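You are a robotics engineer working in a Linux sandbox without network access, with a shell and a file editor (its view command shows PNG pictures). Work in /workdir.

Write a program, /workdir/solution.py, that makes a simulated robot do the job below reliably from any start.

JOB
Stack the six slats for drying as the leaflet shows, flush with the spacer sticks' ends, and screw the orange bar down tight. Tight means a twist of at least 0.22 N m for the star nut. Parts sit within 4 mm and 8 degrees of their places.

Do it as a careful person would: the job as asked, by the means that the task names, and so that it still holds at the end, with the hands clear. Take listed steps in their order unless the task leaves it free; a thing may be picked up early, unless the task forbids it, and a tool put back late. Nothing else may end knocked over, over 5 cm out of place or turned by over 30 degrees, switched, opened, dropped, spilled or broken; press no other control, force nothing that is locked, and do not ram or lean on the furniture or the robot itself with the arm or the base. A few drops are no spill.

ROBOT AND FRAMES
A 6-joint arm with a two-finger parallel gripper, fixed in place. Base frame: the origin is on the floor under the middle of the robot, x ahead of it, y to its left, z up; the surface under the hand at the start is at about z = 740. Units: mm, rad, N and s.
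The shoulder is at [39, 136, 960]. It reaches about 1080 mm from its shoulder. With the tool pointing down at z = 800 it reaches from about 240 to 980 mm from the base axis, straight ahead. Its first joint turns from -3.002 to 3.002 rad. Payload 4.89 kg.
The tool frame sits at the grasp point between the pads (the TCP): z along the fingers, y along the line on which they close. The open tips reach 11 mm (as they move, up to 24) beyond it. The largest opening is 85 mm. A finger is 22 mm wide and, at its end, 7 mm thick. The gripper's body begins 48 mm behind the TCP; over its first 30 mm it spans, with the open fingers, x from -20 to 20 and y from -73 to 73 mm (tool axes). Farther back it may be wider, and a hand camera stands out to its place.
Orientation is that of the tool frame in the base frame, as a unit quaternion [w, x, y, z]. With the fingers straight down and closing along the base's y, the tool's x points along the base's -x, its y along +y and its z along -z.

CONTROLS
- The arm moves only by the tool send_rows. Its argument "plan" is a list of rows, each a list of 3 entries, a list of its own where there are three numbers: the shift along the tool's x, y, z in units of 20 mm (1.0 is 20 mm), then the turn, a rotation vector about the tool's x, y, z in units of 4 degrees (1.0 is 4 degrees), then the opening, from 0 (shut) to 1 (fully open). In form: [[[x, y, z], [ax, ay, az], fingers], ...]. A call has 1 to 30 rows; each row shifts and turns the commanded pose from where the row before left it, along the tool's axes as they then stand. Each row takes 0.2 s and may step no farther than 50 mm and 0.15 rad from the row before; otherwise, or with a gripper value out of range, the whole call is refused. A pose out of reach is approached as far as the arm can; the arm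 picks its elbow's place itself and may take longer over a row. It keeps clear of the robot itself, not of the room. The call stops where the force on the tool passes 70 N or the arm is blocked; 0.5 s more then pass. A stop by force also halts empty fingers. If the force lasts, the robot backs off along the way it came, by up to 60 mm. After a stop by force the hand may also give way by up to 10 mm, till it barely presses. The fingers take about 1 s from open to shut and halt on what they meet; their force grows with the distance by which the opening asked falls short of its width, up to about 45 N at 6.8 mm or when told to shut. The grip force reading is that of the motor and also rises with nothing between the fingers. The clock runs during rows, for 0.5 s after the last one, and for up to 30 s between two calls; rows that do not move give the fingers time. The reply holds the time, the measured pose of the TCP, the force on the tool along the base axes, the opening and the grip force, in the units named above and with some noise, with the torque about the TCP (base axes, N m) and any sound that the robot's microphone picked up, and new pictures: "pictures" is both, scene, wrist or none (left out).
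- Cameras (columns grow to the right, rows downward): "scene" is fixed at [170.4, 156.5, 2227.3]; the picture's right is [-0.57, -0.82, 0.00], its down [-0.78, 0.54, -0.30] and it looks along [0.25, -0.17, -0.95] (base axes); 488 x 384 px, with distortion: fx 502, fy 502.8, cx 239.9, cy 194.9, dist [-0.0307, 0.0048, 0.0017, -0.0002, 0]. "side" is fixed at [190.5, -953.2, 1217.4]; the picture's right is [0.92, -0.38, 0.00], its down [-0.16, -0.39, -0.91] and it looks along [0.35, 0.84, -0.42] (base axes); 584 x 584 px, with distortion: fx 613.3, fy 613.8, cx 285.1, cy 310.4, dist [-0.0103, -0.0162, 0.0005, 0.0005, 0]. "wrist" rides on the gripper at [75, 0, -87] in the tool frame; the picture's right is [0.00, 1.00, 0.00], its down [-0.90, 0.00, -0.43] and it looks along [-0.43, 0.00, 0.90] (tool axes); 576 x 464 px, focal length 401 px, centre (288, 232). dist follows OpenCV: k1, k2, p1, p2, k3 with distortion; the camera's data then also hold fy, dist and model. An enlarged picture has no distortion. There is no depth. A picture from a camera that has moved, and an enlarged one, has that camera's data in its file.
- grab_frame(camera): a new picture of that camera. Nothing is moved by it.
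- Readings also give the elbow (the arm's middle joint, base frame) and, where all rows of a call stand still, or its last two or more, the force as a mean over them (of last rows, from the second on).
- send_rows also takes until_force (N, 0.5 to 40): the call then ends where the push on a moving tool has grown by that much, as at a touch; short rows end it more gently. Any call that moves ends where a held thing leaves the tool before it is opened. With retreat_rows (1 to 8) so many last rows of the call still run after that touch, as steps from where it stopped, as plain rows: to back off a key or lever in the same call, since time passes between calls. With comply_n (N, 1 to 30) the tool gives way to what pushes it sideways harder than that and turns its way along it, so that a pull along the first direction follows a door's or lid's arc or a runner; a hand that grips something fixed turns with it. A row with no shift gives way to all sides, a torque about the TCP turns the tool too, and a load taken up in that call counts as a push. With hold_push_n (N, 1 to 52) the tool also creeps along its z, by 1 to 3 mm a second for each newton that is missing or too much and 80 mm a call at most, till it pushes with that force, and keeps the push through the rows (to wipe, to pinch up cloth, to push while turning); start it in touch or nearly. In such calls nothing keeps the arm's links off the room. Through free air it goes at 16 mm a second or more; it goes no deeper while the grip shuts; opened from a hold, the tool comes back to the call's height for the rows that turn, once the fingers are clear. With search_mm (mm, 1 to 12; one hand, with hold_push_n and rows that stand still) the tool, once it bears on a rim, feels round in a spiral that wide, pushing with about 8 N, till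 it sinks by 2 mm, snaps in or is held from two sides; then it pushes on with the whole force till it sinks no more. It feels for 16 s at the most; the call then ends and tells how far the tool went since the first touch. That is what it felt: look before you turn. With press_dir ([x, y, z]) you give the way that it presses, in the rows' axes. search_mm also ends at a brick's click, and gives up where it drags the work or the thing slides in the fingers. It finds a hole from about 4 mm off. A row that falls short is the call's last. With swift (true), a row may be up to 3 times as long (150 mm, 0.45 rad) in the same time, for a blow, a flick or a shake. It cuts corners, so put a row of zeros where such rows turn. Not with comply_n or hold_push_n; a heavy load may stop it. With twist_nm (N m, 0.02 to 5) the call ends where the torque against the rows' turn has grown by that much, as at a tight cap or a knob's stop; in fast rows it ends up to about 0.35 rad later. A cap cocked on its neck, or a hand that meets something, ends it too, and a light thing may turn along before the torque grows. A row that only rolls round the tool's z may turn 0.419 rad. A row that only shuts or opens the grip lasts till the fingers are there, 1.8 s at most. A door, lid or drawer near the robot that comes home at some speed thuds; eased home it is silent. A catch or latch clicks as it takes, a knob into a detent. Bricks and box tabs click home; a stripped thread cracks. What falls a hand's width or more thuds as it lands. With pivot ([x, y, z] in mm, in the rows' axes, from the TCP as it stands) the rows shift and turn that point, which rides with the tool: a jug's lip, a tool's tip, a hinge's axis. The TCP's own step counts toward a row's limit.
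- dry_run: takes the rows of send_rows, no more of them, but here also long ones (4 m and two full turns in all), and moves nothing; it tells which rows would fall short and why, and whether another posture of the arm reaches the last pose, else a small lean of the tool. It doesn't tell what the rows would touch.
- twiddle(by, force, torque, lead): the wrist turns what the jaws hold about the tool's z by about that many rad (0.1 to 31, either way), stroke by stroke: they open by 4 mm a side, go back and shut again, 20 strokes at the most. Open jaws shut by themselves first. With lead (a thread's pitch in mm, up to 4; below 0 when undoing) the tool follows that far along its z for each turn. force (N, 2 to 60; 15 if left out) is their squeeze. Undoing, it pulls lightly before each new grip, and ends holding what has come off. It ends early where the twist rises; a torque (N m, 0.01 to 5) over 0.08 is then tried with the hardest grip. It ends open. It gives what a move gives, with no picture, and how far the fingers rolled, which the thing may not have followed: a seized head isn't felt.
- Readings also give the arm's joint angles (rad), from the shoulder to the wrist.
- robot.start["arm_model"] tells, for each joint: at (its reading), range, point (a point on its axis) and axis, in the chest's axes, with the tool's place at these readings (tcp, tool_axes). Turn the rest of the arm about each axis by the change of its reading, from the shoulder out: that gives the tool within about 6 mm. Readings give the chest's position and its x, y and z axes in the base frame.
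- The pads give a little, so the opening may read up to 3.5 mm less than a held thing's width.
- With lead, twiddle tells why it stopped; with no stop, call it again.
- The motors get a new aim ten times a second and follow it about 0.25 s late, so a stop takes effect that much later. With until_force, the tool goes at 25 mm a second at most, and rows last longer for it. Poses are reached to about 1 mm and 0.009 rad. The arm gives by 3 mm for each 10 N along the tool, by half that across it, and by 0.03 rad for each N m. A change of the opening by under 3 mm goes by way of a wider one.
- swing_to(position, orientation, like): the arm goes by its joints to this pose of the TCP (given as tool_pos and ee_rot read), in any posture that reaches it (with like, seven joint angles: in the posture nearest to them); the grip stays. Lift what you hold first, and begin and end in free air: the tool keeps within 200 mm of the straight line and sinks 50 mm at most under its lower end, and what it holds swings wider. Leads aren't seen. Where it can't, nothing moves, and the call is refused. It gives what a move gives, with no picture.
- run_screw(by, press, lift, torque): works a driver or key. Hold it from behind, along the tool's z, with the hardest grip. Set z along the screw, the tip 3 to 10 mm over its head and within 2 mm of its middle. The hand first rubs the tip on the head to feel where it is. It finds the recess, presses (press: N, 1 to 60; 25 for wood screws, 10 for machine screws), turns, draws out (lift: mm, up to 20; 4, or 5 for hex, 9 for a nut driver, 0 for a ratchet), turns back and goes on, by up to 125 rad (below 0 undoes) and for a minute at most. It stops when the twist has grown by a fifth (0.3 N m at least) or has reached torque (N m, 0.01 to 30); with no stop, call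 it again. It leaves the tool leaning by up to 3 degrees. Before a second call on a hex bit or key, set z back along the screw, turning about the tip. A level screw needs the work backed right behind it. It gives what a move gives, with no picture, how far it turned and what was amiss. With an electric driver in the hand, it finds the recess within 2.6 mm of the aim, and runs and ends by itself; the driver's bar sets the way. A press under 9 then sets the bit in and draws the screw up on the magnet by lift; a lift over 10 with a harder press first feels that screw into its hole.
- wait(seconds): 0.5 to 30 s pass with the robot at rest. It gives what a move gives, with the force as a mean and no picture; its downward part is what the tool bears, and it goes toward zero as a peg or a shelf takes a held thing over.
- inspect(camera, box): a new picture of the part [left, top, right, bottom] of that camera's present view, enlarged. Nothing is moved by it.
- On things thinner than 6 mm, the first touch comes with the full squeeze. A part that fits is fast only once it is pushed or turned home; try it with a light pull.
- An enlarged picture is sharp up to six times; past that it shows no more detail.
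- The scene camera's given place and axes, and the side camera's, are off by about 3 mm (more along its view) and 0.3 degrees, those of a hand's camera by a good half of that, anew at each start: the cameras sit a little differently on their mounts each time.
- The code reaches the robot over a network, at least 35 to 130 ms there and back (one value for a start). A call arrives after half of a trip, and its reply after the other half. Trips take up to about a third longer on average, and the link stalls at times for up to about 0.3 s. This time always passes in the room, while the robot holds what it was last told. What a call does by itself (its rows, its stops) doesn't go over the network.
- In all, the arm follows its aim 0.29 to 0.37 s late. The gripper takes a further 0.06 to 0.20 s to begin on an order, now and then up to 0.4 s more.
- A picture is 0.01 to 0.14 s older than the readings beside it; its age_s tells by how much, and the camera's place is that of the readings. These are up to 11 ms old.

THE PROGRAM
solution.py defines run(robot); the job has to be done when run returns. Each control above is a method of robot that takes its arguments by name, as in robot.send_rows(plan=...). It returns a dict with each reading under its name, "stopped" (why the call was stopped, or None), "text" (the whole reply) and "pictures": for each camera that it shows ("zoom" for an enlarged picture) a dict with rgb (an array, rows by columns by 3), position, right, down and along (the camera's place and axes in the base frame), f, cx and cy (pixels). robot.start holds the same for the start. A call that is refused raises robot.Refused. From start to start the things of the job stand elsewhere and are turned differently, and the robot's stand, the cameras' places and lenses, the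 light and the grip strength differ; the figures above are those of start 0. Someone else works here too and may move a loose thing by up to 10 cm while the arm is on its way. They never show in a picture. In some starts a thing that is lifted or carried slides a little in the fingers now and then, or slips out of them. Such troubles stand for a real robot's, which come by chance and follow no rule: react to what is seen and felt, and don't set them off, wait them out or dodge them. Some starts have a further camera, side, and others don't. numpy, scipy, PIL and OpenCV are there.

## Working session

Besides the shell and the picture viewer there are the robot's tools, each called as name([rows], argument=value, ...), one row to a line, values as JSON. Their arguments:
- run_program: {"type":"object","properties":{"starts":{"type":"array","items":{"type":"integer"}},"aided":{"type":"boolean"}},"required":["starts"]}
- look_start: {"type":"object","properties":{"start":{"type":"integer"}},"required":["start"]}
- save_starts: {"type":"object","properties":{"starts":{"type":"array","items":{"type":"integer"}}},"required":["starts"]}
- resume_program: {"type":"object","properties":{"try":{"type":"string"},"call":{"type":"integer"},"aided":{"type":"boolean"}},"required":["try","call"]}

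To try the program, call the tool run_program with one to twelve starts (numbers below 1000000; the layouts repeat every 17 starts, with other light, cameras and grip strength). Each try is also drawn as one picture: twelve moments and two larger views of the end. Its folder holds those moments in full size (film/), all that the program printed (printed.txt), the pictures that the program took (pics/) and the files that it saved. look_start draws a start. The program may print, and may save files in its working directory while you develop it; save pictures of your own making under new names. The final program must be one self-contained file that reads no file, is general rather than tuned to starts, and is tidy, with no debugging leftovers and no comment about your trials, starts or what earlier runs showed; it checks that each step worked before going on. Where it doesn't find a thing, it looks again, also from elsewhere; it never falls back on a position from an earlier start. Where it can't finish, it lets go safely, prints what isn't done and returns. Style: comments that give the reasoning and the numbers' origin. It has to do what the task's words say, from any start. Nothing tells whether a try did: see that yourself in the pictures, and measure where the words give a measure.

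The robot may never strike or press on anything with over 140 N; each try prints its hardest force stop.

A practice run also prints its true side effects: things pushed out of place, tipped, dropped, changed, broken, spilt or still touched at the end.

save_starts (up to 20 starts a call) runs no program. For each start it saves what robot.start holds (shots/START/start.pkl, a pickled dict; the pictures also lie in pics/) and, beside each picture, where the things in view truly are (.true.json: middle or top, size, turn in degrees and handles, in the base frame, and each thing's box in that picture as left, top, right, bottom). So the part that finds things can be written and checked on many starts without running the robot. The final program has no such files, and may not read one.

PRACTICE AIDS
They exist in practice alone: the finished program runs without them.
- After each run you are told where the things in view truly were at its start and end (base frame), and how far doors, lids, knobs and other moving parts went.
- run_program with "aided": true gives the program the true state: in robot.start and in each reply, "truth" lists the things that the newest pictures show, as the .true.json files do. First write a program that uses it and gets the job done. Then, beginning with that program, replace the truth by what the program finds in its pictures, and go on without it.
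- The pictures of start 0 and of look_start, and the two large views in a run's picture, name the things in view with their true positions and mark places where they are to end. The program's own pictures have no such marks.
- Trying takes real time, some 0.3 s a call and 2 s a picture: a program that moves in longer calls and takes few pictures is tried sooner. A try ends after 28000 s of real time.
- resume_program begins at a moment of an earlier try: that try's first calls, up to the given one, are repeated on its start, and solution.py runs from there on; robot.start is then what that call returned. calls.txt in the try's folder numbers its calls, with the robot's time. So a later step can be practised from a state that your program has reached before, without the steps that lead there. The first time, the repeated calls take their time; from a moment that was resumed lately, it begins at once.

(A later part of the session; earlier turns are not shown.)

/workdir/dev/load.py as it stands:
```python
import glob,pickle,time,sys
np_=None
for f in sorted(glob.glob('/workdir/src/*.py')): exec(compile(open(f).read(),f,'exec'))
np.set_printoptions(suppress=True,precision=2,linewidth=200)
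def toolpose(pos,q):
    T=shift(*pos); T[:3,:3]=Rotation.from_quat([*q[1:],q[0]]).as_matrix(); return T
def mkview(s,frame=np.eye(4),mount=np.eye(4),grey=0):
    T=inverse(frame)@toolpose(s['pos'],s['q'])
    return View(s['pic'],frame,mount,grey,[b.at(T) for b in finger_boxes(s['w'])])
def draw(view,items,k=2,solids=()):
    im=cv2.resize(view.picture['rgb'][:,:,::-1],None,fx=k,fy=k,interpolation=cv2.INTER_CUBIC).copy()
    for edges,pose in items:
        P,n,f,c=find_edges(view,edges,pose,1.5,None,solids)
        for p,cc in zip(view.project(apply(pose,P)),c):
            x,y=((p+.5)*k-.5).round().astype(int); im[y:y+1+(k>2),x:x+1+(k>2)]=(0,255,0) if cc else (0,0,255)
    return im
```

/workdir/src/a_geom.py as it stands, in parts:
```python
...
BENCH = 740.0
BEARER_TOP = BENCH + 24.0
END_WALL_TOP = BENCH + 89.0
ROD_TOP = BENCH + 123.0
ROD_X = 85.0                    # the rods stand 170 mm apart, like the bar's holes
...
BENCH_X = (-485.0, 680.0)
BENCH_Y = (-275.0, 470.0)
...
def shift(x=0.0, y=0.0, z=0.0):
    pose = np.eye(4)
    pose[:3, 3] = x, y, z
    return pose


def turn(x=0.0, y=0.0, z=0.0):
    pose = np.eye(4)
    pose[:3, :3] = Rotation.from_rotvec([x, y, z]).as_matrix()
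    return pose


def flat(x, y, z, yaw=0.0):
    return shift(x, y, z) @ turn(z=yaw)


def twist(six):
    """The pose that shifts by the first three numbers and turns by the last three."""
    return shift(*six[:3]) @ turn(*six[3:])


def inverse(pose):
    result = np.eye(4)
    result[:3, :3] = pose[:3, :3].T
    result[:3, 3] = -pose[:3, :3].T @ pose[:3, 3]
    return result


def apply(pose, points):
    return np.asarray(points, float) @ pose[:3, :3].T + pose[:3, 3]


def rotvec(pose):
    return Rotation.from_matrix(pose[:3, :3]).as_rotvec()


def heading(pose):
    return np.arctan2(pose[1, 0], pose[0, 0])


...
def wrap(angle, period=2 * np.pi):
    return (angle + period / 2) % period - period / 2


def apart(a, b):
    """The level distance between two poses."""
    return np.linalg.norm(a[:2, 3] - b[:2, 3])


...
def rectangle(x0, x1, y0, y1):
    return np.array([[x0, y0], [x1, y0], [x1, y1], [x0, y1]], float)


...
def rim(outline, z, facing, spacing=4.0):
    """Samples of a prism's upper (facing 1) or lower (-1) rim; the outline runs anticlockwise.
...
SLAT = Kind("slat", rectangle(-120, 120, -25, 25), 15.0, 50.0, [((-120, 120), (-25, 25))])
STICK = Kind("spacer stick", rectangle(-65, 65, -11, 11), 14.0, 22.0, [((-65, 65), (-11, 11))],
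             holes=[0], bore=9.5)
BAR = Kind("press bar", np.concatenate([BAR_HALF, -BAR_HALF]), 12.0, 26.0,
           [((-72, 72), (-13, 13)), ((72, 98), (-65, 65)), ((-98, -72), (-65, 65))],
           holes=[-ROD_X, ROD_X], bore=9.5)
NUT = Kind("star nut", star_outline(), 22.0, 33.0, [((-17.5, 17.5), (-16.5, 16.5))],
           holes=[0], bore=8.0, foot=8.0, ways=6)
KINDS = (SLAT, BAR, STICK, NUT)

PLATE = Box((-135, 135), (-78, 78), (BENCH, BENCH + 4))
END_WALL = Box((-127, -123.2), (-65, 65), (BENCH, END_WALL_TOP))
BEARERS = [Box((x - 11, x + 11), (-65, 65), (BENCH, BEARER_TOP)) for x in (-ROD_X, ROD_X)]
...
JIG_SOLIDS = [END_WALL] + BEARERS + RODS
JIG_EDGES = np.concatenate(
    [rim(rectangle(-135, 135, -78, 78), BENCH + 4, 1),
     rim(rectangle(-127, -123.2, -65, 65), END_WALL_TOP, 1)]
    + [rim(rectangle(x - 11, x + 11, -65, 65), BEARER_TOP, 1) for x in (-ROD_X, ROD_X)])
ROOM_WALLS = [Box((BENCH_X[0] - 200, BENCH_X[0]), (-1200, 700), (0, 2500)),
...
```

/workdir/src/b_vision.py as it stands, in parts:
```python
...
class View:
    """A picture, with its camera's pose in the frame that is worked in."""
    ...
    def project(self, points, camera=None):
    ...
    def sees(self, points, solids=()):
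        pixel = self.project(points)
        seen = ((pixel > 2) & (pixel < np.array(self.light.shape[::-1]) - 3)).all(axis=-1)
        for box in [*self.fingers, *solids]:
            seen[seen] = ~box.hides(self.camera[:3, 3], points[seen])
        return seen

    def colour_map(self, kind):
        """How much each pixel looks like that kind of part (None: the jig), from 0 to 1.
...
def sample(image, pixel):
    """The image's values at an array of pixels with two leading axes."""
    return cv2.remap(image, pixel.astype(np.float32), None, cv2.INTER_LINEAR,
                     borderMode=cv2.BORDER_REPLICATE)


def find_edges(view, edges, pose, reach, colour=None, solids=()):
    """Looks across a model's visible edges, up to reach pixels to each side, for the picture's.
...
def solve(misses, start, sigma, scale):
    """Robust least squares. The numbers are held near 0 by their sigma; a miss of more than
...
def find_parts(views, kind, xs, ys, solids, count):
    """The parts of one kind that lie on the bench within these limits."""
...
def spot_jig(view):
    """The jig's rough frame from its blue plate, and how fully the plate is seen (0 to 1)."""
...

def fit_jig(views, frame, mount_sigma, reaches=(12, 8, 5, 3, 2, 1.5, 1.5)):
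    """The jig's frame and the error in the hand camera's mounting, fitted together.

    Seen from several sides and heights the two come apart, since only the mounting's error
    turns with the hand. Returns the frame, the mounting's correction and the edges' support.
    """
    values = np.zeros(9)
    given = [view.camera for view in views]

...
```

```bash
cd /workdir && python3 - <<'E'
import re
p='src/b_vision.py'; s=open(p).read()
i=s.index('def fit_jig(')
s=s[:i]+'''def rod_edges(view):
    """The outlines of the rods' bright threaded ends, which depend on where the camera is."""
    samples = []
    for x in (-ROD_X, ROD_X):
        toward = (view.camera[:3, 3] - [x, 0, 0]) * [1, 1, 0]
        distance = np.linalg.norm(toward)
        if distance > 30:
            toward /= distance
            for side, z in itertools.product((-1, 1), np.arange(ROD_TOP - 21, ROD_TOP - 2)):
                out = side * np.cross([0, 0, 1], toward)
                samples.append([[x, 0, z] + 4 * out, [0, 0, 1], toward, out - toward])
    return np.array(samples).reshape(-1, 4, 3)


def fit_jig(views, frame, mount_sigma=(1e-3,) * 3 + (1e-6,) * 3):
    """The jig's frame and the error in the hand camera's mounting, fitted together.

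    Seen from several sides and heights the two come apart, since only the mounting's error
    turns with the hand. Returns the frame, the mounting's correction and the edges' support.
    """
    values = np.zeros(9)
    given = [view.camera for view in views]

    def cameras(trial):
        to_jig = inverse(frame @ flat(trial[0], trial[1], 0, trial[2]))
        return [to_jig @ camera @ twist(trial[3:]) for camera in given]

    for reach in (10, 6, 4, 3, 2, 1.5, 1.5):
        found = []
        for view, camera in zip(views, cameras(values)):
            view.camera = camera
            # The plate's outline against the bench is the safe guide while the fit is far off.
            rough = reach > 4
            edges = PLATE_EDGES if rough else np.concatenate([JIG_EDGES, rod_edges(view)])
            found.append(find_edges(view, edges, np.eye(4), reach,
                                    view.colour_map(None) if rough else None, JIG_SOLIDS))

        def misses(trial):
            return np.concatenate([((view.project(points, camera) - pixel) * normal).sum(1)[clear]
                                   for view, camera, (points, normal, pixel, clear)
                                   in zip(views, cameras(trial), found)])

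        values = solve(misses, values, [50, 50, 0.3, *mount_sigma], reach * 0.6)
    for view, camera in zip(views, given):
        view.camera = camera
    support = (np.abs(misses(values)) < 1).sum() / max(1, sum(len(f[3]) for f in found))
    return frame @ flat(values[0], values[1], 0, values[2]), twist(values[3:]), support
'''
open(p,'w').write(s)
p='src/a_geom.py'; s=open(p).read()
s=s.replace('''JIG_EDGES = np.concatenate(
    [rim(rectangle(-135, 135, -78, 78), BENCH + 4, 1),
     rim(rectangle(-127, -123.2, -65, 65), END_WALL_TOP, 1)]
''','''PLATE_EDGES = rim(rectangle(-135, 135, -78, 78), BENCH + 4, 1)
JIG_EDGES = np.concatenate(
    [PLATE_EDGES, rim(rectangle(-127, -123.2, -65, 65), END_WALL_TOP, 1)]
''')
open(p,'w').write(s)
E
cat > dev/t1.py <<'E'
exec(open('/workdir/dev/load.py').read())
CAL={}
for i in (0,3,4,5,8,11,14,15):
    D=pickle.load(open(f'/workdir/runs/009_start{i}/S.pkl','rb')); S={s['tag']:s for s in D['S']}
    t=time.time()
    v=mkview(S['b0']); f0,sc=spot_jig(v)
    R=[fit_jig([v],f0@shift(x)) for x in (0,8,16,-8)]
    f1,_,su=max(R,key=lambda r:r[2])
    V=[mkview(S[k]) for k in ('b0','b1','b2','b3','b4')]
    f,m,sup=fit_jig(V,f1,[1]*3+[0.002]*3)
    print(i,round(sc,2),np.array([r[2] for r in R]),(inverse(f)@f0)[:2,3],(inverse(f)@f1)[:2,3],f[:2,3],round(np.degrees(heading(f)),2),m[:3,3],np.degrees(rotvec(m)),round(sup,2),round(time.time()-t,1))
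    CAL[i]=f,m
pickle.dump(CAL,open('/workdir/dev/cal.pkl','wb'))
E
python3 dev/t1.py
```

```text
0 0.69 [0.51 0.51 0.94 0.53] [-23.41  -0.1 ] [-1.1   0.37] [600.1  -35.41] -90.01 [-1.38  0.61 -0.07] [0.15 0.03 0.05] 0.84 1.0
3 0.65 [0.72 0.72 0.72 0.72] [-4.11 -0.09] [ 1.   -1.82] [554.97 505.16] -44.99 [-0.57  2.31 -2.25] [0.02 0.11 0.02] 0.9 1.0
4 0.69 [0.95 0.95 0.95 0.95] [-2.85 -7.01] [ 0.76 -3.03] [554.97 434.96] -44.9 [1.28 2.64 0.89] [-0.02 -0.07  0.06] 0.89 1.0
5 0.7 [0.66 0.67 0.45 0.66] [-4.92 -3.71] [-1.61 -1.66] [590.1  399.14] -45.01 [-0.55  1.55 -2.41] [-0.08 -0.05  0.02] 0.91 1.0
8 0.71 [0.49 0.89 0.89 0.63] [-19.19   3.74] [-0.02  1.45] [554.91 363.78] -45.04 [-0.43  0.55 -2.54] [ 0.2   0.05 -0.12] 0.88 1.0
11 0.69 [0.47 0.71 0.7  0.51] [-17.27   1.01] [ 1.83 -1.22] [555.52 435.1 ] -44.92 [-0.08  2.7  -2.73] [ 0.1   0.16 -0.05] 0.88 1.0
14 0.7 [0.89 0.89 0.42 0.89] [-1.74 -0.57] [ 1.52 -1.73] [625.63 435.18] -44.87 [1.14 2.04 0.01] [ 0.02  0.07 -0.07] 0.87 1.3
15 0.71 [0.87 0.87 0.34 0.87] [-3.59 -1.98] [-2.16 -2.03] [ 398.86 -519.94] -135.05 [-0.7   1.56  2.34] [ 0.06 -0.21  0.  ] 0.88 1.2
```

```bash
cd /workdir && cat > dev/t3.py <<'E'
exec(open('/workdir/dev/load.py').read())
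from scipy.optimize import least_squares
CAL=pickle.load(open('/workdir/dev/cal.pkl','rb'))
obs=[]; starts=list(CAL)
for n,i in enumerate(starts):
    D=pickle.load(open(f'/workdir/runs/009_start{i}/S.pkl','rb')); S={s['tag']:s for s in D['S']}
    for k in ('b0','b1','b2','b3','b4'):
        v=mkview(S[k],*CAL[i]); P,N,F,C=find_edges(v,np.concatenate([JIG_EDGES,rod_edges(v)]),np.eye(4),1.5,None,JIG_SOLIDS)
        obs.append((n,v,P[C],N[C],F[C]))
names='px0 px1 py pz | bxi bxo by bz | wx0 wx1 wy wz | rx rr'.replace('| ','').split()
def warp(P,d):
    P=P.copy(); z=P[:,2].copy(); x=P[:,0].copy(); y=P[:,1].copy(); sy=np.sign(y); sx=np.sign(x)
    pl=z<750; be=(z>750)&(z<770); wa=np.abs(z-END_WALL_TOP)<.01; ro=z>835
    P[pl&(x<-134.9),0]+=d[0]; P[pl&(x>134.9),0]+=d[1]; P[:,1]+=(pl&(np.abs(y)>77.9))*sy*d[2]; P[pl,2]+=d[3]
    P[:,0]+=(be&(np.abs(x)<74.1))*sx*d[4]+(be&(np.abs(x)>95.9))*sx*d[5]; P[:,1]+=(be&(np.abs(y)>64.9))*sy*d[6]; P[be,2]+=d[7]
    P[wa&(x<-126.9),0]+=d[8]; P[wa&(x>-123.3),0]+=d[9]; P[:,1]+=(wa&(np.abs(y)>64.9))*sy*d[10]; P[wa,2]+=d[11]
    P[:,0]+=ro*sx*d[12]+ro*(x-sx*85)/4*d[13]; P[:,1]+=ro*y/4*d[13]
    return P
def res(p):
    d=p[:14]; q=p[14:].reshape(-1,9); r=[]
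    for n,v,P,N,F in obs:
        cam=inverse(flat(q[n,0],q[n,1],0,q[n,2]))@v.camera@twist(q[n,3:])
        r.append(((v.project(warp(P,d),cam)-F)*N).sum(1))
    return np.concatenate(r+[d/np.array([3,3,3,3,3,3,3,.01,3,3,3,3,3,3])])
print(np.std(res(np.zeros(14+9*8))))
r=least_squares(res,np.zeros(14+9*8),loss='cauchy',f_scale=0.4,x_scale='jac',max_nfev=12)
print(dict(zip(names,r.x[:14].round(2))),np.std(r.fun))
for i,q in zip(starts,r.x[14:].reshape(-1,9)):
    f,m=CAL[i]; f=f@flat(q[0],q[1],0,q[2]); m=m@twist(q[3:]); print(i,f[:2,3],round(np.degrees(heading(f)),2),m[:3,3],np.degrees(rotvec(m)))
E
python3 dev/t3.py
```

```text
0.544743390085576
{'px0': np.float64(-0.04), 'px1': np.float64(-0.17), 'py': np.float64(-0.07), 'pz': np.float64(1.18), 'bxi': np.float64(0.11), 'bxo': np.float64(-0.19), 'by': np.float64(-0.1), 'bz': np.float64(0.0), 'wx0': np.float64(-0.02), 'wx1': np.float64(0.68), 'wy': np.float64(0.66), 'wz': np.float64(0.82), 'rx': np.float64(0.01), 'rr': np.float64(-0.02)} 0.47627676192590984
0 [600.15 -35.42] -89.94 [-1.59  0.54 -0.32] [ 0.11  0.06 -0.  ]
3 [555.01 505.17] -45.22 [-0.6   2.54 -2.62] [0.01 0.08 0.27]
4 [554.96 435.  ] -44.99 [1.68 2.67 0.63] [-0.06 -0.15  0.12]
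5 [590.14 399.12] -45.23 [-0.27  1.46 -2.81] [-0.14 -0.13  0.24]
8 [554.95 363.77] -44.99 [-0.4   1.   -3.02] [ 0.23  0.04 -0.16]
11 [555.57 435.13] -44.86 [-0.14  2.71 -3.03] [ 0.06  0.17 -0.08]
14 [625.66 435.3 ] -44.81 [ 0.92  1.63 -0.12] [-0.09  0.11 -0.09]
15 [ 398.93 -519.95] -135.11 [-0.95  1.72  2.01] [ 0.04 -0.19  0.1 ]
```

```bash
cd /workdir && sed -i 's/END_WALL_TOP = BENCH + 89.0/END_WALL_TOP = BENCH + 90.0/; s/(BENCH, BENCH + 4))/(BENCH, BENCH + 5))/; s/-78, 78), BENCH + 4, 1)/-78, 78), BENCH + 5, 1)/; s/Box((-127, -123.2), (-65, 65)/Box((-127, -123), (-65.5, 65.5)/; s/rectangle(-127, -123.2, -65, 65)/rectangle(-127, -123, -65.5, 65.5)/' src/a_geom.py && python3 dev/t1.py | cut -c1-200 && cat > dev/t4.py <<'E'
exec(open('/workdir/dev/load.py').read())
CAL=pickle.load(open('/workdir/dev/cal.pkl','rb'))
NAME={SLAT:'fresh sawn slat',STICK:'spacer stick',BAR:'press bar',NUT:'star nut'}; CNT={SLAT:6,STICK:4,BAR:1,NUT:2}
def bench_grey(v):
    xs,ys=np.meshgrid(np.arange(-300,300,5.),np.arange(-200,150,5.)); g=np.stack([xs,ys,xs*0+740],-1)
    w=sample(v.warm,v.project(g))[v.sees(g)]; w=w[np.abs(w)<0.2]; return np.median(w)
if __name__=='__main__':
  for i in CAL:
    D=pickle.load(open(f'/workdir/runs/009_start{i}/S.pkl','rb')); S={s['tag']:s for s in D['S']}
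    f,m=CAL[i]; t=time.time(); g=bench_grey(mkview(S['b0'],f,m))
    V=[mkview(S[k],f,m,g) for k in ('b0','s0','s1','s2','s3','s4')]
    print('start',i,round(g,2))
    for kind in KINDS:
        T=[inverse(f)@flat(*t['centre'][:2],740,np.radians(t.get('yaw',0))) for t in D['T'] if t['name']==NAME[kind]]
        out=[]
        for p in find_parts(V,kind,BENCH_X,BENCH_Y,JIG_SOLIDS+[PLATE],CNT[kind]):
            b=min(T,key=lambda x:apart(x,p.pose)); e=apart(b,p.pose)
            out.append(f"{p.score:.2f}/{p.support:.2f}/{p.seen}:"+(f"{e:.1f},{np.degrees(wrap(heading(b)-heading(p.pose),kind.period)):.0f}" if e<15 else f"X({p.pose[0,3]:.0f},{p.pose[1,3]:.0f})"))
        print('  ',kind.name[:6],len(T),' '.join(out))
    print('   t',round(time.time()-t,1))
E
python3 dev/t4.py
```

```text
0 0.69 [0.5  0.5  0.92 0.54] [-23.41  -0.21] [-1.08  0.1 ] [600.2  -35.41] -90.02 [-1.27  0.24 -0.41] [0.06 0.01 0.06] 0.85 1.1
3 0.65 [0.72 0.72 0.72 0.72] [-4.13 -0.13] [ 1.26 -2.05] [555.01 505.16] -45.06 [-0.59  2.45 -2.89] [-0.01  0.11  0.1 ] 0.93 1.1
4 0.69 [0.96 0.96 0.48 0.96] [-2.84 -7.03] [ 0.79 -3.21] [554.97 434.96] -44.96 [1.46 2.4  0.33] [-0.1  -0.11  0.09] 0.92 1.1
5 0.7 [0.67 0.67 0.67 0.67] [-4.92 -3.75] [-1.99 -1.93] [590.13 399.17] -45.04 [-0.44  1.53 -2.99] [-0.13 -0.07  0.06] 0.92 1.1
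8 0.71 [0.49 0.8  0.8  0.63] [-19.22   3.69] [0.09 1.13] [554.96 363.78] -45.06 [-0.18  0.73 -3.15] [ 0.19  0.   -0.12] 0.87 1.1
11 0.69 [0.48 0.68 0.68 0.51] [-17.28   0.93] [-0.18 -1.47] [555.58 435.14] -44.92 [-0.04  2.56 -3.24] [ 0.03  0.15 -0.04] 0.88 1.1
14 0.7 [0.88 0.88 0.42 0.88] [-1.7  -0.66] [ 1.55 -1.98] [625.67 435.26] -44.9 [ 1.02  1.9  -0.37] [-0.04  0.09 -0.03] 0.91 1.1
15 0.71 [0.96 0.96 0.4  0.96] [-3.58 -2.04] [-2.19 -2.17] [ 398.9  -519.97] -135.07 [-0.75  1.7   1.71] [ 0.03 -0.21  0.04] 0.9 1.1
start 0 -0.02
   slat 6 0.89/0.77/376:0.6,-0 0.86/0.94/446:0.7,-0 0.86/0.91/676:0.6,-0 0.84/0.86/351:1.0,0 0.73/0.77/866:0.1,-0 0.69/0.94/875:0.4,-0
   press  1 0.85/0.77/959:0.5,0
   spacer 4 0.88/0.97/514:0.9,0 0.78/0.94/576:0.3,-0 0.77/0.92/254:0.4,0 0.57/0.88/623:0.0,-0
   star n 2 0.86/0.87/196:0.3,-1 0.80/0.91/254:0.4,-0 0.54/0.51/167:X(-227,428)
   t 5.7
start 3 -0.03
   slat 6 0.82/0.81/430:0.6,0 0.80/0.92/551:1.5,-0 0.76/0.86/443:0.4,-0 0.74/0.94/850:0.5,-0 0.70/0.86/709:1.0,0 0.68/0.80/795:1.0,0
   press  1 0.86/0.80/857:0.6,0
   spacer 4 0.92/0.87/434:0.6,0 0.90/0.87/535:1.1,0 0.84/0.72/509:1.0,0 0.82/0.89/430:0.9,-0
   star n 2 0.85/0.85/322:0.4,-0 0.83/0.81/381:0.7,-0 0.61/0.34/126:X(-263,422)
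   t 6.4
start 4 -0.0
   slat 6 0.88/0.91/474:0.8,-0 0.84/0.88/752:0.2,0 0.82/0.91/361:0.9,0 0.81/0.93/287:0.5,0 0.76/0.83/739:1.0,-0 0.75/0.88/656:0.6,0
   press  1 0.85/0.88/776:0.6,0
   spacer 4 0.90/0.93/425:1.0,0 0.89/0.96/451:0.4,1 0.84/0.96/500:0.4,-0 0.84/0.94/536:1.0,0
   star n 2 0.77/0.88/503:1.2,-1 0.69/0.85/377:0.5,-0 0.52/0.38/157:X(-174,419) 0.42/0.54/128:X(-313,421)
   t 6.4
start 5 -0.07
   slat 6 0.86/0.93/311:0.7,0 0.84/0.80/894:0.9,-0 0.81/0.89/316:0.5,0 0.76/0.92/697:0.3,0 0.76/0.89/385:0.2,0 0.73/0.74/779:0.3,-0 0.39/0.33/403:X(340,-187)
   press  1 0.83/0.85/945:0.2,0
   spacer 4 0.89/0.92/501:0.7,0 0.84/0.87/226:0.7,0 0.83/0.98/415:0.5,-0 0.83/0.99/365:0.9,-0
   star n 2 0.77/0.85/163:0.8,0 0.77/0.88/125:0.6,1 0.55/0.48/133:X(-238,421)
   t 5.4
start 8 -0.06
   slat 6 0.88/0.88/382:1.3,0 0.86/0.89/590:1.0,0 0.85/0.90/781:0.9,-0 0.81/0.87/406:0.3,-0 0.74/0.96/695:0.5,0 0.71/0.96/827:0.2,-0
   press  1 0.87/0.83/987:0.3,-0
   spacer 4 0.89/0.99/501:0.5,0 0.86/0.94/340:0.7,-0 0.85/0.89/430:0.4,0 0.85/0.95/405:0.9,0
   star n 2 0.81/0.87/254:0.4,0 0.79/0.82/220:1.0,-1 0.57/0.43/127:X(-245,421)
   t 5.7
start 11 0.0
   slat 6 0.88/0.95/822:0.6,0 0.86/0.86/366:0.4,-0 0.85/0.95/519:0.1,-0 0.82/0.90/817:0.9,-0 0.79/0.84/547:0.8,-0 0.72/0.90/694:0.7,-0
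   press  1 0.82/0.89/849:1.6,0
   spacer 4 0.89/0.86/456:0.7,-0 0.85/0.97/604:0.9,-0 0.84/0.99/532:0.7,-0 0.84/0.96/405:0.8,0
   star n 2 0.89/0.93/125:0.7,0 0.89/0.84/125:0.3,0 0.54/0.46/127:X(-185,417)
   t 5.1
start 14 -0.06
   slat 6 0.87/0.83/551:0.4,0 0.87/0.87/378:0.9,0 0.76/0.56/365:0.3,-0 0.75/0.98/794:0.3,-0 0.73/0.93/901:0.2,0 0.71/0.78/709:0.4,-0
   press  1 0.82/0.77/942:1.7,0
   spacer 4 0.91/0.76/518:1.0,-0 0.88/0.81/467:1.1,1 0.87/0.87/577:1.2,-0 0.87/0.86/492:0.6,-0
   star n 2 0.79/0.89/216:0.7,0 0.64/0.84/371:0.5,-2 0.54/0.30/155:X(-160,422) 0.44/0.34/123:X(-256,-210)
   t 5.4
start 15 -0.09
   slat 6 0.89/0.89/387:0.8,0 0.89/0.93/889:0.7,-0 0.87/0.92/490:0.5,-0 0.86/0.85/689:0.9,-0 0.78/0.88/361:1.5,0 0.75/0.97/842:0.8,-0
   press  1 0.85/0.78/898:1.1,0
   spacer 4 0.93/0.86/490:0.5,0 0.91/0.85/399:0.2,1 0.86/0.99/414:0.5,-0 0.79/0.88/268:0.2,-0
   star n 2 0.82/0.90/297:0.7,-0 0.71/0.84/420:1.2,-0 0.48/0.39/159:X(-163,439) 0.39/0.38/191:X(-200,423)
   t 5.5
```

```bash
cd /workdir && cat > dev/t5.py <<'E'
exec(open('/workdir/dev/load.py').read())
CAL=pickle.load(open('/workdir/dev/cal.pkl','rb'))
ims=[]
for i in CAL:
    D=pickle.load(open(f'/workdir/runs/009_start{i}/S.pkl','rb')); S={s['tag']:s for s in D['S']}
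    f,m=CAL[i]
    for t in D['T']:
        if t['name'] not in ('fresh sawn slat','spacer stick','press bar','star nut'):
            P=inverse(f)@flat(*t['centre'],np.radians(t.get('yaw',0))); print(i,t,P[:3,3],np.degrees(heading(P)))
    if i in (4,8):
        sd=pickle.load(open(f'/workdir/shots/{i}/start.pkl','rb'))['pictures']
        ims.append(np.hstack([cv2.resize(x[:,:,::-1],(576,464)) for x in (S['s1']['pic']['rgb'],S['s2']['pic']['rgb'],sd.get('side',sd['scene'])['rgb'])]))
cv2.imwrite('/workdir/dev/a.png',np.vstack(ims))
E
python3 dev/t5.py
```

```text
0 {'name': 'leaflet', 'centre': [916.0, -12.0, 873.0], 'size': [420.0, 193.0, 265.0], 'yaw': -92.0, 'tilt': 0, 'foot_top_z': [740.0, 1005.0]} [-23.5  315.79 873.  ] -1.9832572839608253
0 {'name': 'workshop door lever', 'centre': [139.0, 472.0, 1021.0], 'handles': [[108.0, 394.0, 1022.0]], 'moves': 'turns', 'axis': [0.0, -1.0, 0.0], 'pivot': [178.0, 452.0, 1020.0], 'now': -0.0, 'shut_open': [0.0, 40.0]} [-507.28 -461.35 1021.  ] 90.01674271603918
0 {'name': 'brown mailer left inner wall', 'centre': [493.0, -722.0, 741.0], 'handles': [[493.0, -696.0, 741.0]], 'moves': 'turns', 'axis': [1.0, 0.0, 0.0], 'pivot': [493.0, -756.0, 741.0], 'now': 0.0, 'shut_open': [90.0, 0.0]} [ 686.62 -107.    741.  ] 90.01674271603918
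0 {'name': 'brown mailer left wall top', 'centre': [493.0, -759.0, 741.0], 'moves': 'turns', 'axis': [1.0, 0.0, 0.0], 'pivot': [493.0, -763.0, 741.0], 'now': 0.0, 'shut_open': [90.0, 0.0]} [ 723.62 -106.99  741.  ] 90.01674271603918
3 {'name': 'leaflet', 'centre': [732.0, 751.0, 873.0], 'size': [420.0, 193.0, 265.0], 'yaw': -51.0, 'tilt': 0, 'foot_top_z': [740.0, 1005.0]} [-48.99 298.93 873.  ] -5.9400699993731205
3 {'name': 'workshop door lever', 'centre': [-130.0, 538.0, 1021.0], 'handles': [[-96.0, 461.0, 1022.0]], 'moves': 'turns', 'axis': [0.71, -0.71, 0.0], 'pivot': [-88.0, 552.0, 1020.0], 'now': -0.0, 'shut_open': [0.0, 40.0]} [-507.11 -461.69 1021.  ] 45.05993000062688
3 {'name': 'brown mailer left inner wall', 'centre': [965.0, -56.0, 741.0], 'handles': [[947.0, -37.0, 741.0]], 'moves': 'turns', 'axis': [0.71, 0.71, 0.0], 'pivot': [989.0, -80.0, 741.0], 'now': 0.0, 'shut_open': [90.0, 0.0]} [ 686.82 -106.18  741.  ] 45.05993000062688
3 {'name': 'brown mailer left wall top', 'centre': [991.0, -82.0, 741.0], 'moves': 'turns', 'axis': [0.71, 0.71, 0.0], 'pivot': [994.0, -85.0, 741.0], 'now': 0.0, 'shut_open': [90.0, 0.0]} [ 723.59 -106.14  741.  ] 45.05993000062688
4 {'name': 'leaflet', 'centre': [764.0, 631.0, 873.0], 'size': [420.0, 193.0, 265.0], 'yaw': -47.0, 'tilt': 0, 'foot_top_z': [740.0, 1005.0]} [  9.36 286.42 873.  ] -2.0355051985289574
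4 {'name': 'workshop door lever', 'centre': [-130.0, 467.0, 1021.0], 'handles': [[-96.0, 390.0, 1022.0]], 'moves': 'turns', 'axis': [0.71, -0.71, 0.0], 'pivot': [-88.0, 481.0, 1020.0], 'now': -0.0, 'shut_open': [0.0, 40.0]} [-507.29 -461.38 1021.  ] 44.96449480147105
4 {'name': 'brown mailer left inner wall', 'centre': [965.0, -126.0, 741.0], 'handles': [[947.0, -108.0, 741.0]], 'moves': 'turns', 'axis': [0.71, 0.71, 0.0], 'pivot': [989.0, -151.0, 741.0], 'now': 0.0, 'shut_open': [90.0, 0.0]} [ 686.53 -107.15  741.  ] 44.96449480147105
4 {'name': 'brown mailer left wall top', 'centre': [991.0, -153.0, 741.0], 'moves': 'turns', 'axis': [0.71, 0.71, 0.0], 'pivot': [994.0, -155.0, 741.0], 'now': 0.0, 'shut_open': [90.0, 0.0]} [ 724.   -107.88  741.  ] 44.96449480147105
5 {'name': 'leaflet', 'centre': [750.0, 611.0, 873.0], 'size': [420.0, 193.0, 265.0], 'yaw': -49.0, 'tilt': 0, 'foot_top_z': [740.0, 1005.0]} [-36.94 262.8  873.  ] -3.9568112869894616
5 {'name': 'workshop door lever', 'centre': [-94.0, 432.0, 1021.0], 'handles': [[-61.0, 355.0, 1022.0]], 'moves': 'turns', 'axis': [0.71, -0.71, 0.0], 'pivot': [-52.0, 445.0, 1020.0], 'now': -0.0, 'shut_open': [0.0, 40.0]} [-506.62 -460.92 1021.  ] 45.043188713010544
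5 {'name': 'brown mailer left inner wall', 'centre': [1000.0, -162.0, 741.0], 'handles': [[982.0, -143.0, 741.0]], 'moves': 'turns', 'axis': [0.71, 0.71, 0.0], 'pivot': [1025.0, -186.0, 741.0], 'now': 0.0, 'shut_open': [90.0, 0.0]} [ 686.71 -106.47  741.  ] 45.043188713010544
5 {'name': 'brown mailer left wall top', 'centre': [1027.0, -188.0, 741.0], 'moves': 'turns', 'axis': [0.71, 0.71, 0.0], 'pivot': [1029.0, -191.0, 741.0], 'now': 0.0, 'shut_open': [90.0, 0.0]} [ 724.18 -105.73  741.  ] 45.043188713010544
8 {'name': 'leaflet', 'centre': [727.0, 595.0, 873.0], 'size': [420.0, 193.0, 265.0], 'yaw': -44.0, 'tilt': 0, 'foot_top_z': [740.0, 1005.0]} [-42.13 285.1  873.  ] 1.0568942067939404
8 {'name': 'workshop door lever', 'centre': [-130.0, 396.0, 1021.0], 'handles': [[-96.0, 320.0, 1022.0]], 'moves': 'turns', 'axis': [0.71, -0.71, 0.0], 'pivot': [-88.0, 410.0, 1020.0], 'now': -0.0, 'shut_open': [0.0, 40.0]} [-506.66 -462.07 1021.  ] 45.05689420679394
8 {'name': 'brown mailer left inner wall', 'centre': [965.0, -197.0, 741.0], 'handles': [[947.0, -179.0, 741.0]], 'moves': 'turns', 'axis': [0.71, 0.71, 0.0], 'pivot': [989.0, -221.0, 741.0], 'now': 0.0, 'shut_open': [90.0, 0.0]} [ 686.58 -105.91  741.  ] 45.05689420679394
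8 {'name': 'brown mailer left wall top', 'centre': [991.0, -224.0, 741.0], 'moves': 'turns', 'axis': [0.71, 0.71, 0.0], 'pivot': [994.0, -226.0, 741.0], 'now': 0.0, 'shut_open': [90.0, 0.0]} [ 724.06 -106.58  741.  ] 45.05689420679394
11 {'name': 'leaflet', 'centre': [780.0, 655.0, 873.0], 'size': [420.0, 193.0, 265.0], 'yaw': -43.0, 'tilt': 0, 'foot_top_z': [740.0, 1005.0]} [  3.65 314.15 873.  ] 1.922347704284601
11 {'name': 'workshop door lever', 'centre': [-130.0, 467.0, 1021.0], 'handles': [[-96.0, 390.0, 1022.0]], 'moves': 'turns', 'axis': [0.71, -0.71, 0.0], 'pivot': [-88.0, 481.0, 1020.0], 'now': -0.0, 'shut_open': [0.0, 40.0]} [-507.93 -461.56 1021.  ] 44.922347704284604
11 {'name': 'brown mailer left inner wall', 'centre': [965.0, -126.0, 741.0], 'handles': [[947.0, -108.0, 741.0]], 'moves': 'turns', 'axis': [0.71, 0.71, 0.0], 'pivot': [989.0, -151.0, 741.0], 'now': 0.0, 'shut_open': [90.0, 0.0]} [ 686.14 -108.21  741.  ] 44.922347704284604
11 {'name': 'brown mailer left wall top', 'centre': [991.0, -153.0, 741.0], 'moves': 'turns', 'axis': [0.71, 0.71, 0.0], 'pivot': [994.0, -155.0, 741.0], 'now': 0.0, 'shut_open': [90.0, 0.0]} [ 723.62 -108.97  741.  ] 44.922347704284604
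14 {'name': 'leaflet', 'centre': [815.0, 615.0, 873.0], 'size': [420.0, 193.0, 265.0], 'yaw': -37.0, 'tilt': 0, 'foot_top_z': [740.0, 1005.0]} [  7.23 260.96 873.  ] 7.902981709823282
14 {'name': 'workshop door lever', 'centre': [-59.0, 467.0, 1021.0], 'handles': [[-26.0, 390.0, 1022.0]], 'moves': 'turns', 'axis': [0.71, -0.71, 0.0], 'pivot': [-17.0, 481.0, 1020.0], 'now': -0.0, 'shut_open': [0.0, 40.0]} [-507.36 -460.83 1021.  ] 44.90298170982328
14 {'name': 'brown mailer left inner wall', 'centre': [1036.0, -126.0, 741.0], 'handles': [[1017.0, -108.0, 741.0]], 'moves': 'turns', 'axis': [0.71, 0.71, 0.0], 'pivot': [1060.0, -150.0, 741.0], 'now': 0.0, 'shut_open': [90.0, 0.0]} [ 686.84 -107.89  741.  ] 44.90298170982328
14 {'name': 'brown mailer left wall top', 'centre': [1062.0, -153.0, 741.0], 'moves': 'turns', 'axis': [0.71, 0.71, 0.0], 'pivot': [1065.0, -155.0, 741.0], 'now': 0.0, 'shut_open': [90.0, 0.0]} [ 724.32 -108.66  741.  ] 44.90298170982328
15 {'name': 'leaflet', 'centre': [597.0, -745.0, 873.0], 'size': [420.0, 193.0, 265.0], 'yaw': -138.0, 'tilt': 0, 'foot_top_z': [740.0, 1005.0]} [ 18.69 299.22 873.  ] -2.932272148775624
15 {'name': 'workshop door lever', 'centre': [432.0, 165.0, 1021.0], 'handles': [[355.0, 132.0, 1022.0]], 'moves': 'turns', 'axis': [-0.71, -0.71, 0.0], 'pivot': [445.0, 123.0, 1020.0], 'now': -0.0, 'shut_open': [0.0, 40.0]} [-507.21 -461.55 1021.  ] 135.06772785122436
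15 {'name': 'brown mailer left inner wall', 'centre': [-162.0, -930.0, 741.0], 'handles': [[-143.0, -911.0, 741.0]], 'moves': 'turns', 'axis': [0.71, -0.71, 0.0], 'pivot': [-186.0, -954.0, 741.0], 'now': 0.0, 'shut_open': [90.0, 0.0]} [ 686.68 -105.87  741.  ] 135.06772785122436
15 {'name': 'brown mailer left wall top', 'centre': [-188.0, -956.0, 741.0], 'moves': 'turns', 'axis': [0.71, -0.71, 0.0], 'pivot': [-191.0, -959.0, 741.0], 'now': 0.0, 'shut_open': [90.0, 0.0]} [ 723.45 -105.83  741.  ] 135.06772785122436
```

View /workdir/dev/a.png

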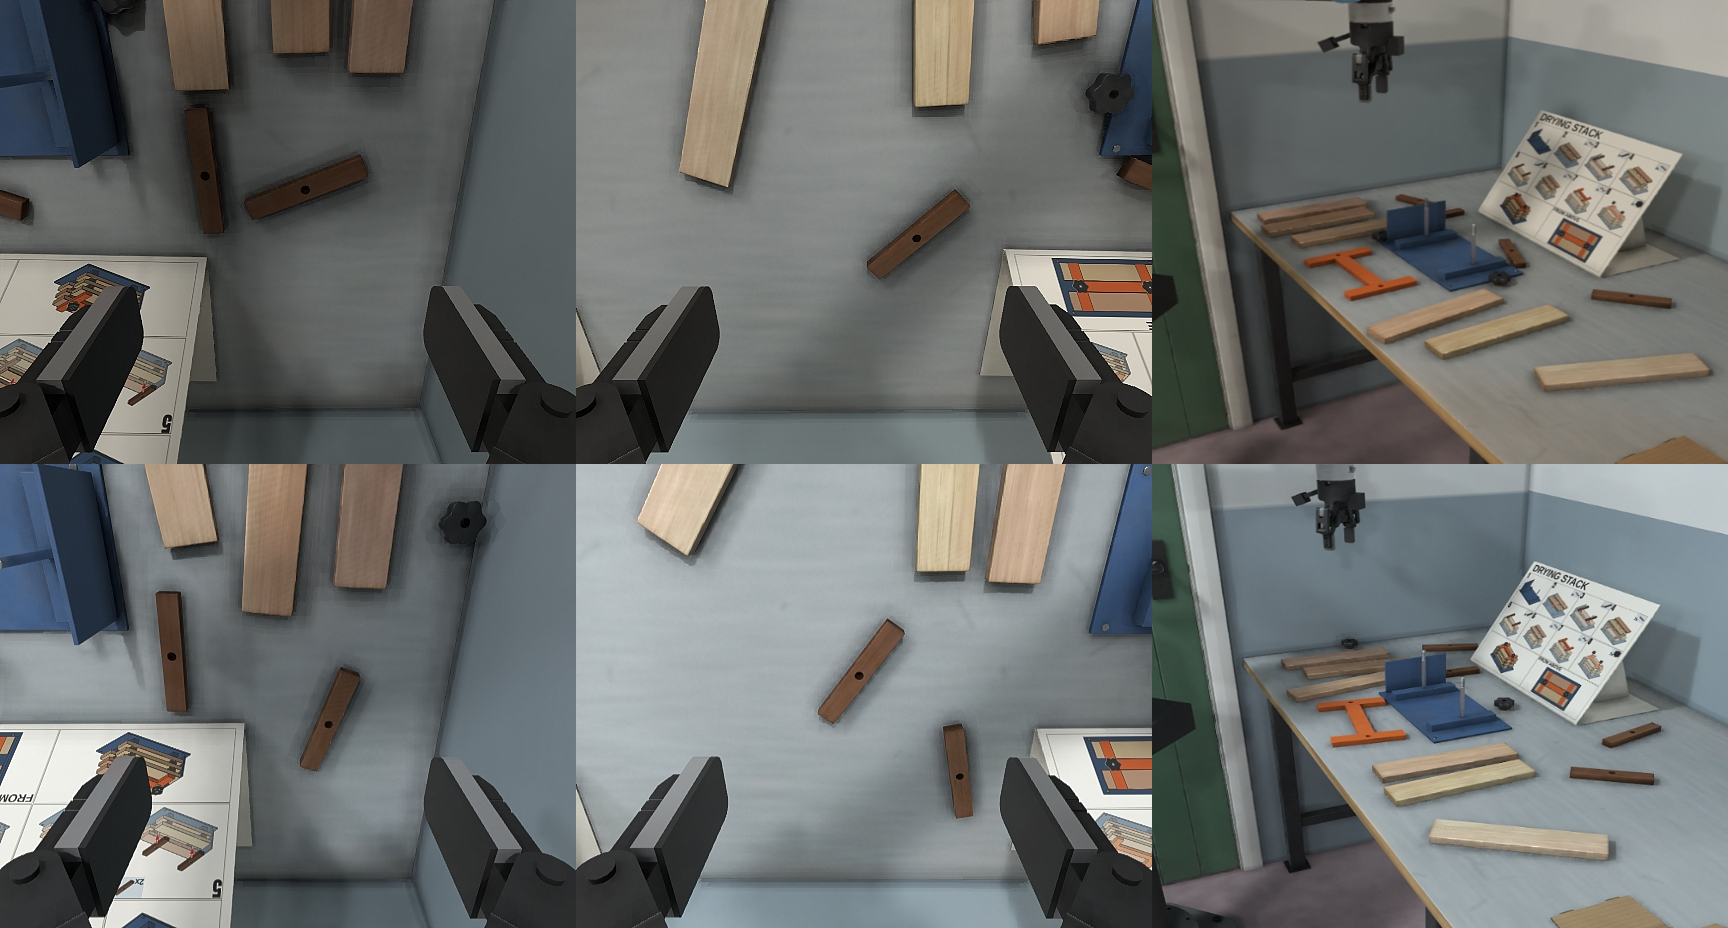

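```bash
cd /workdir && cat >> src/b_vision.py <<'E'


def bench_grey(view):
    """The camera's colour cast, read off the neutral bench round the jig."""
    xs, ys = np.meshgrid(np.arange(-300, 300, 5.0), np.arange(-200, 150, 5.0))
    grid = np.stack([xs, ys, np.full(xs.shape, BENCH)], axis=-1)
    warm = sample(view.warm, view.project(grid))[view.sees(grid)]
    return float(np.median(warm[np.abs(warm) < 0.2]))


def find_leaflet(views):
    """The blocks that the leaflet takes up, and how clearly it stands out (0 to 1).

    It is a white card of 420 x 322 mm that leans back by 35 degrees on a foot 193 mm deep. Its
    lower edge gives its distance and turn, and then its sides give its place along that edge.
    """
    lean = turn(x=np.radians(55))

    def best(poses, border, inward):
        inner, outer = (np.array([apply(pose @ lean, border + k * inward) for pose in poses])
                        for k in (4, -4))
        total, count = 0.0, 1.0
        for view in views:
            seen = view.sees(inner, JIG_SOLIDS)
            step = sample(view.light, view.project(inner)) - sample(view.light, view.project(outer))
            total += (np.clip(step / 0.3, -1, 1) * seen).sum(axis=1)
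            count += seen.sum(axis=1)
        index = total.argmax()
        return poses[index], total[index] / count[index]

    pose, clear = best([flat(0, y, BENCH, yaw) for y in np.arange(90, 330, 3.0)
                        for yaw in np.radians(np.arange(-20, 20.1, 1.0))],
                       np.array([[x, 0, 0] for x in range(-200, 201, 10)]), np.array([0, 1, 0]))
    sides = np.array([[x, s, 0] for x in (-210, 210) for s in range(10, 320, 10)])
    pose, _ = best([pose @ shift(x) for x in np.arange(-200, 200, 2.0)], sides,
                   -np.sign(sides) * [1, 0, 0])
    return [Box((-214, 214), (-4, 326), (-40, 4), pose @ lean),
            Box((-214, 214), (-3, 197), (0, 6), pose)], clear
E
cat > dev/t5.py <<'E'
exec(open('/workdir/dev/load.py').read())
CAL=pickle.load(open('/workdir/dev/cal.pkl','rb'))
for i in CAL:
    D=pickle.load(open(f'/workdir/runs/009_start{i}/S.pkl','rb')); S={s['tag']:s for s in D['S']}
    f,m=CAL[i]; t0=time.time()
    B,c=find_leaflet([mkview(S[k],f,m) for k in ('b0','s1','s2')])
    for t in D['T']:
        if t['name']=='leaflet':
            P=inverse(f)@flat(*t['centre'],np.radians(t.get('yaw',0))); E=inverse(P)@B[1].pose; print(i,E[:2,3],np.degrees(heading(E)).round(1),round(c,2),round(time.time()-t0,1))
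import json
L={}
for i in range(17):
    S=pickle.load(open(f'/workdir/shots/{i}/start.pkl','rb'))
    if i in CAL: f=CAL[i][0]
    else:
        f,s=spot_jig(View(S['pictures']['scene'])); a=np.round(heading(f)/(np.pi/4))*np.pi/4; f=flat(f[0,3],f[1,3],0,a)
        r=apply(inverse(f),[60,0,0]); 
    T={}
    for fn in glob.glob(f'/workdir/shots/{i}/pics/*.true.json'):
        J=json.load(open(fn)); J=J if isinstance(J,list) else [v for v in J.values() if isinstance(v,list)][0]
        for t in J: T[t['name'],tuple(t.get('centre',()))]=t
    if i in CAL:
        for t in pickle.load(open(f'/workdir/runs/009_start{i}/S.pkl','rb'))['T']: T[t['name'],tuple(t.get('centre',()))]=t
    for k,t in T.items():
        if k[0]=='workshop door lever' and i not in CAL:
            p=apply(inverse(f),t['centre']); f=f@shift(p[0]+507.2,p[1]+461.4)
    items=[(k[0],inverse(f)@flat(*t['centre'][:2],740,np.radians(t.get('yaw',0)))) for k,t in T.items() if k[0] in ('fresh sawn slat','spacer stick','press bar','star nut','leaflet')]
    L[i]=f,items; r=apply(inverse(f),[60,0,0])[:2]
    hard=[]
    for n,p in items:
        d=p[:2,3]-r; R=np.linalg.norm(d)
        if n!='leaflet' and (R>890 or p[0,3]<-400 or R<330): hard.append(f"{n.split()[-1]}({p[0,3]:.0f},{p[1,3]:.0f}) r{R:.0f} a{np.degrees(wrap(heading(p)-np.arctan2(d[1],d[0]),np.pi)):.0f}")
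    print(i,r.round(),len(items),'; '.join(hard))
pickle.dump(L,open('/workdir/dev/layouts.pkl','wb'))
E
python3 dev/t5.py
```

```text
0 [4.76 4.08] -0.0 0.96 0.8
3 [0.97 4.73] -0.1 0.89 0.8
4 [1.94 2.32] 0.0 0.99 0.7
5 [-2.53  5.01] -0.0 0.92 0.7
8 [2.2  3.86] -1.1 0.93 0.7
11 [0.82 4.92] -0.9 0.99 0.7
14 [1.48 2.98] 0.1 0.95 0.7
15 [6.01 6.92] -0.1 0.97 0.7
0 [ -35. -540.] 14 slat(-415,-46) r623 a-33
1 [ 209. -656.] 13 stick(-265,151) r936 a54; slat(-411,-111) r826 a-42
2 [ 269. -602.] 13 stick(-281,136) r921 a42; slat(-403,-136) r818 a-38
3 [   8. -707.] 14 stick(-333,130) r904 a68; stick(270,205) r949 a-51
4 [ -43. -658.] 14 stick(319,166) r900 a-23
5 [ -92. -657.] 14 stick(288,281) r1012 a-63; stick(-322,222) r909 a27; nut(-457,-123) r647 a36
6 [ -93. -658.] 13 stick(298,207) r949 a2; slat(-413,-87) r654 a-39
7 [ -91. -651.] 13 stick(334,146) r903 a65; slat(-402,-21) r702 a-35
8 [ -92. -607.] 14 stick(253,254) r927 a34; nut(-457,-27) r685 a60
9 [ -60. -596.] 14 
10 [   7. -758.] 13 stick(-302,93) r905 a69; stick(246,112) r902 a-82; stick(-300,198) r1004 a-62; stick(426,135) r987 a39; slat(-419,-113) r773 a-38
11 [ -44. -658.] 14 stick(274,185) r901 a14; slat(-410,148) r885 a-21; nut(-409,-163) r615 a36
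12 [ -37. -716.] 13 stick(301,226) r1001 a19; slat(-408,36) r838 a-43; slat(443,51) r904 a18
13 [ -40. -651.] 13 
14 [ -93. -708.] 14 stick(-321,179) r916 a67; stick(344,183) r993 a-31; slat(-418,-105) r685 a-34; slat(480,-15) r899 a47
15 [-127. -607.] 14 stick(367,148) r903 a-69; slat(-426,-101) r588 a-36
16 [   8. -707.] 13 stick(360,215) r987 a84; stick(-340,209) r980 a-50
```

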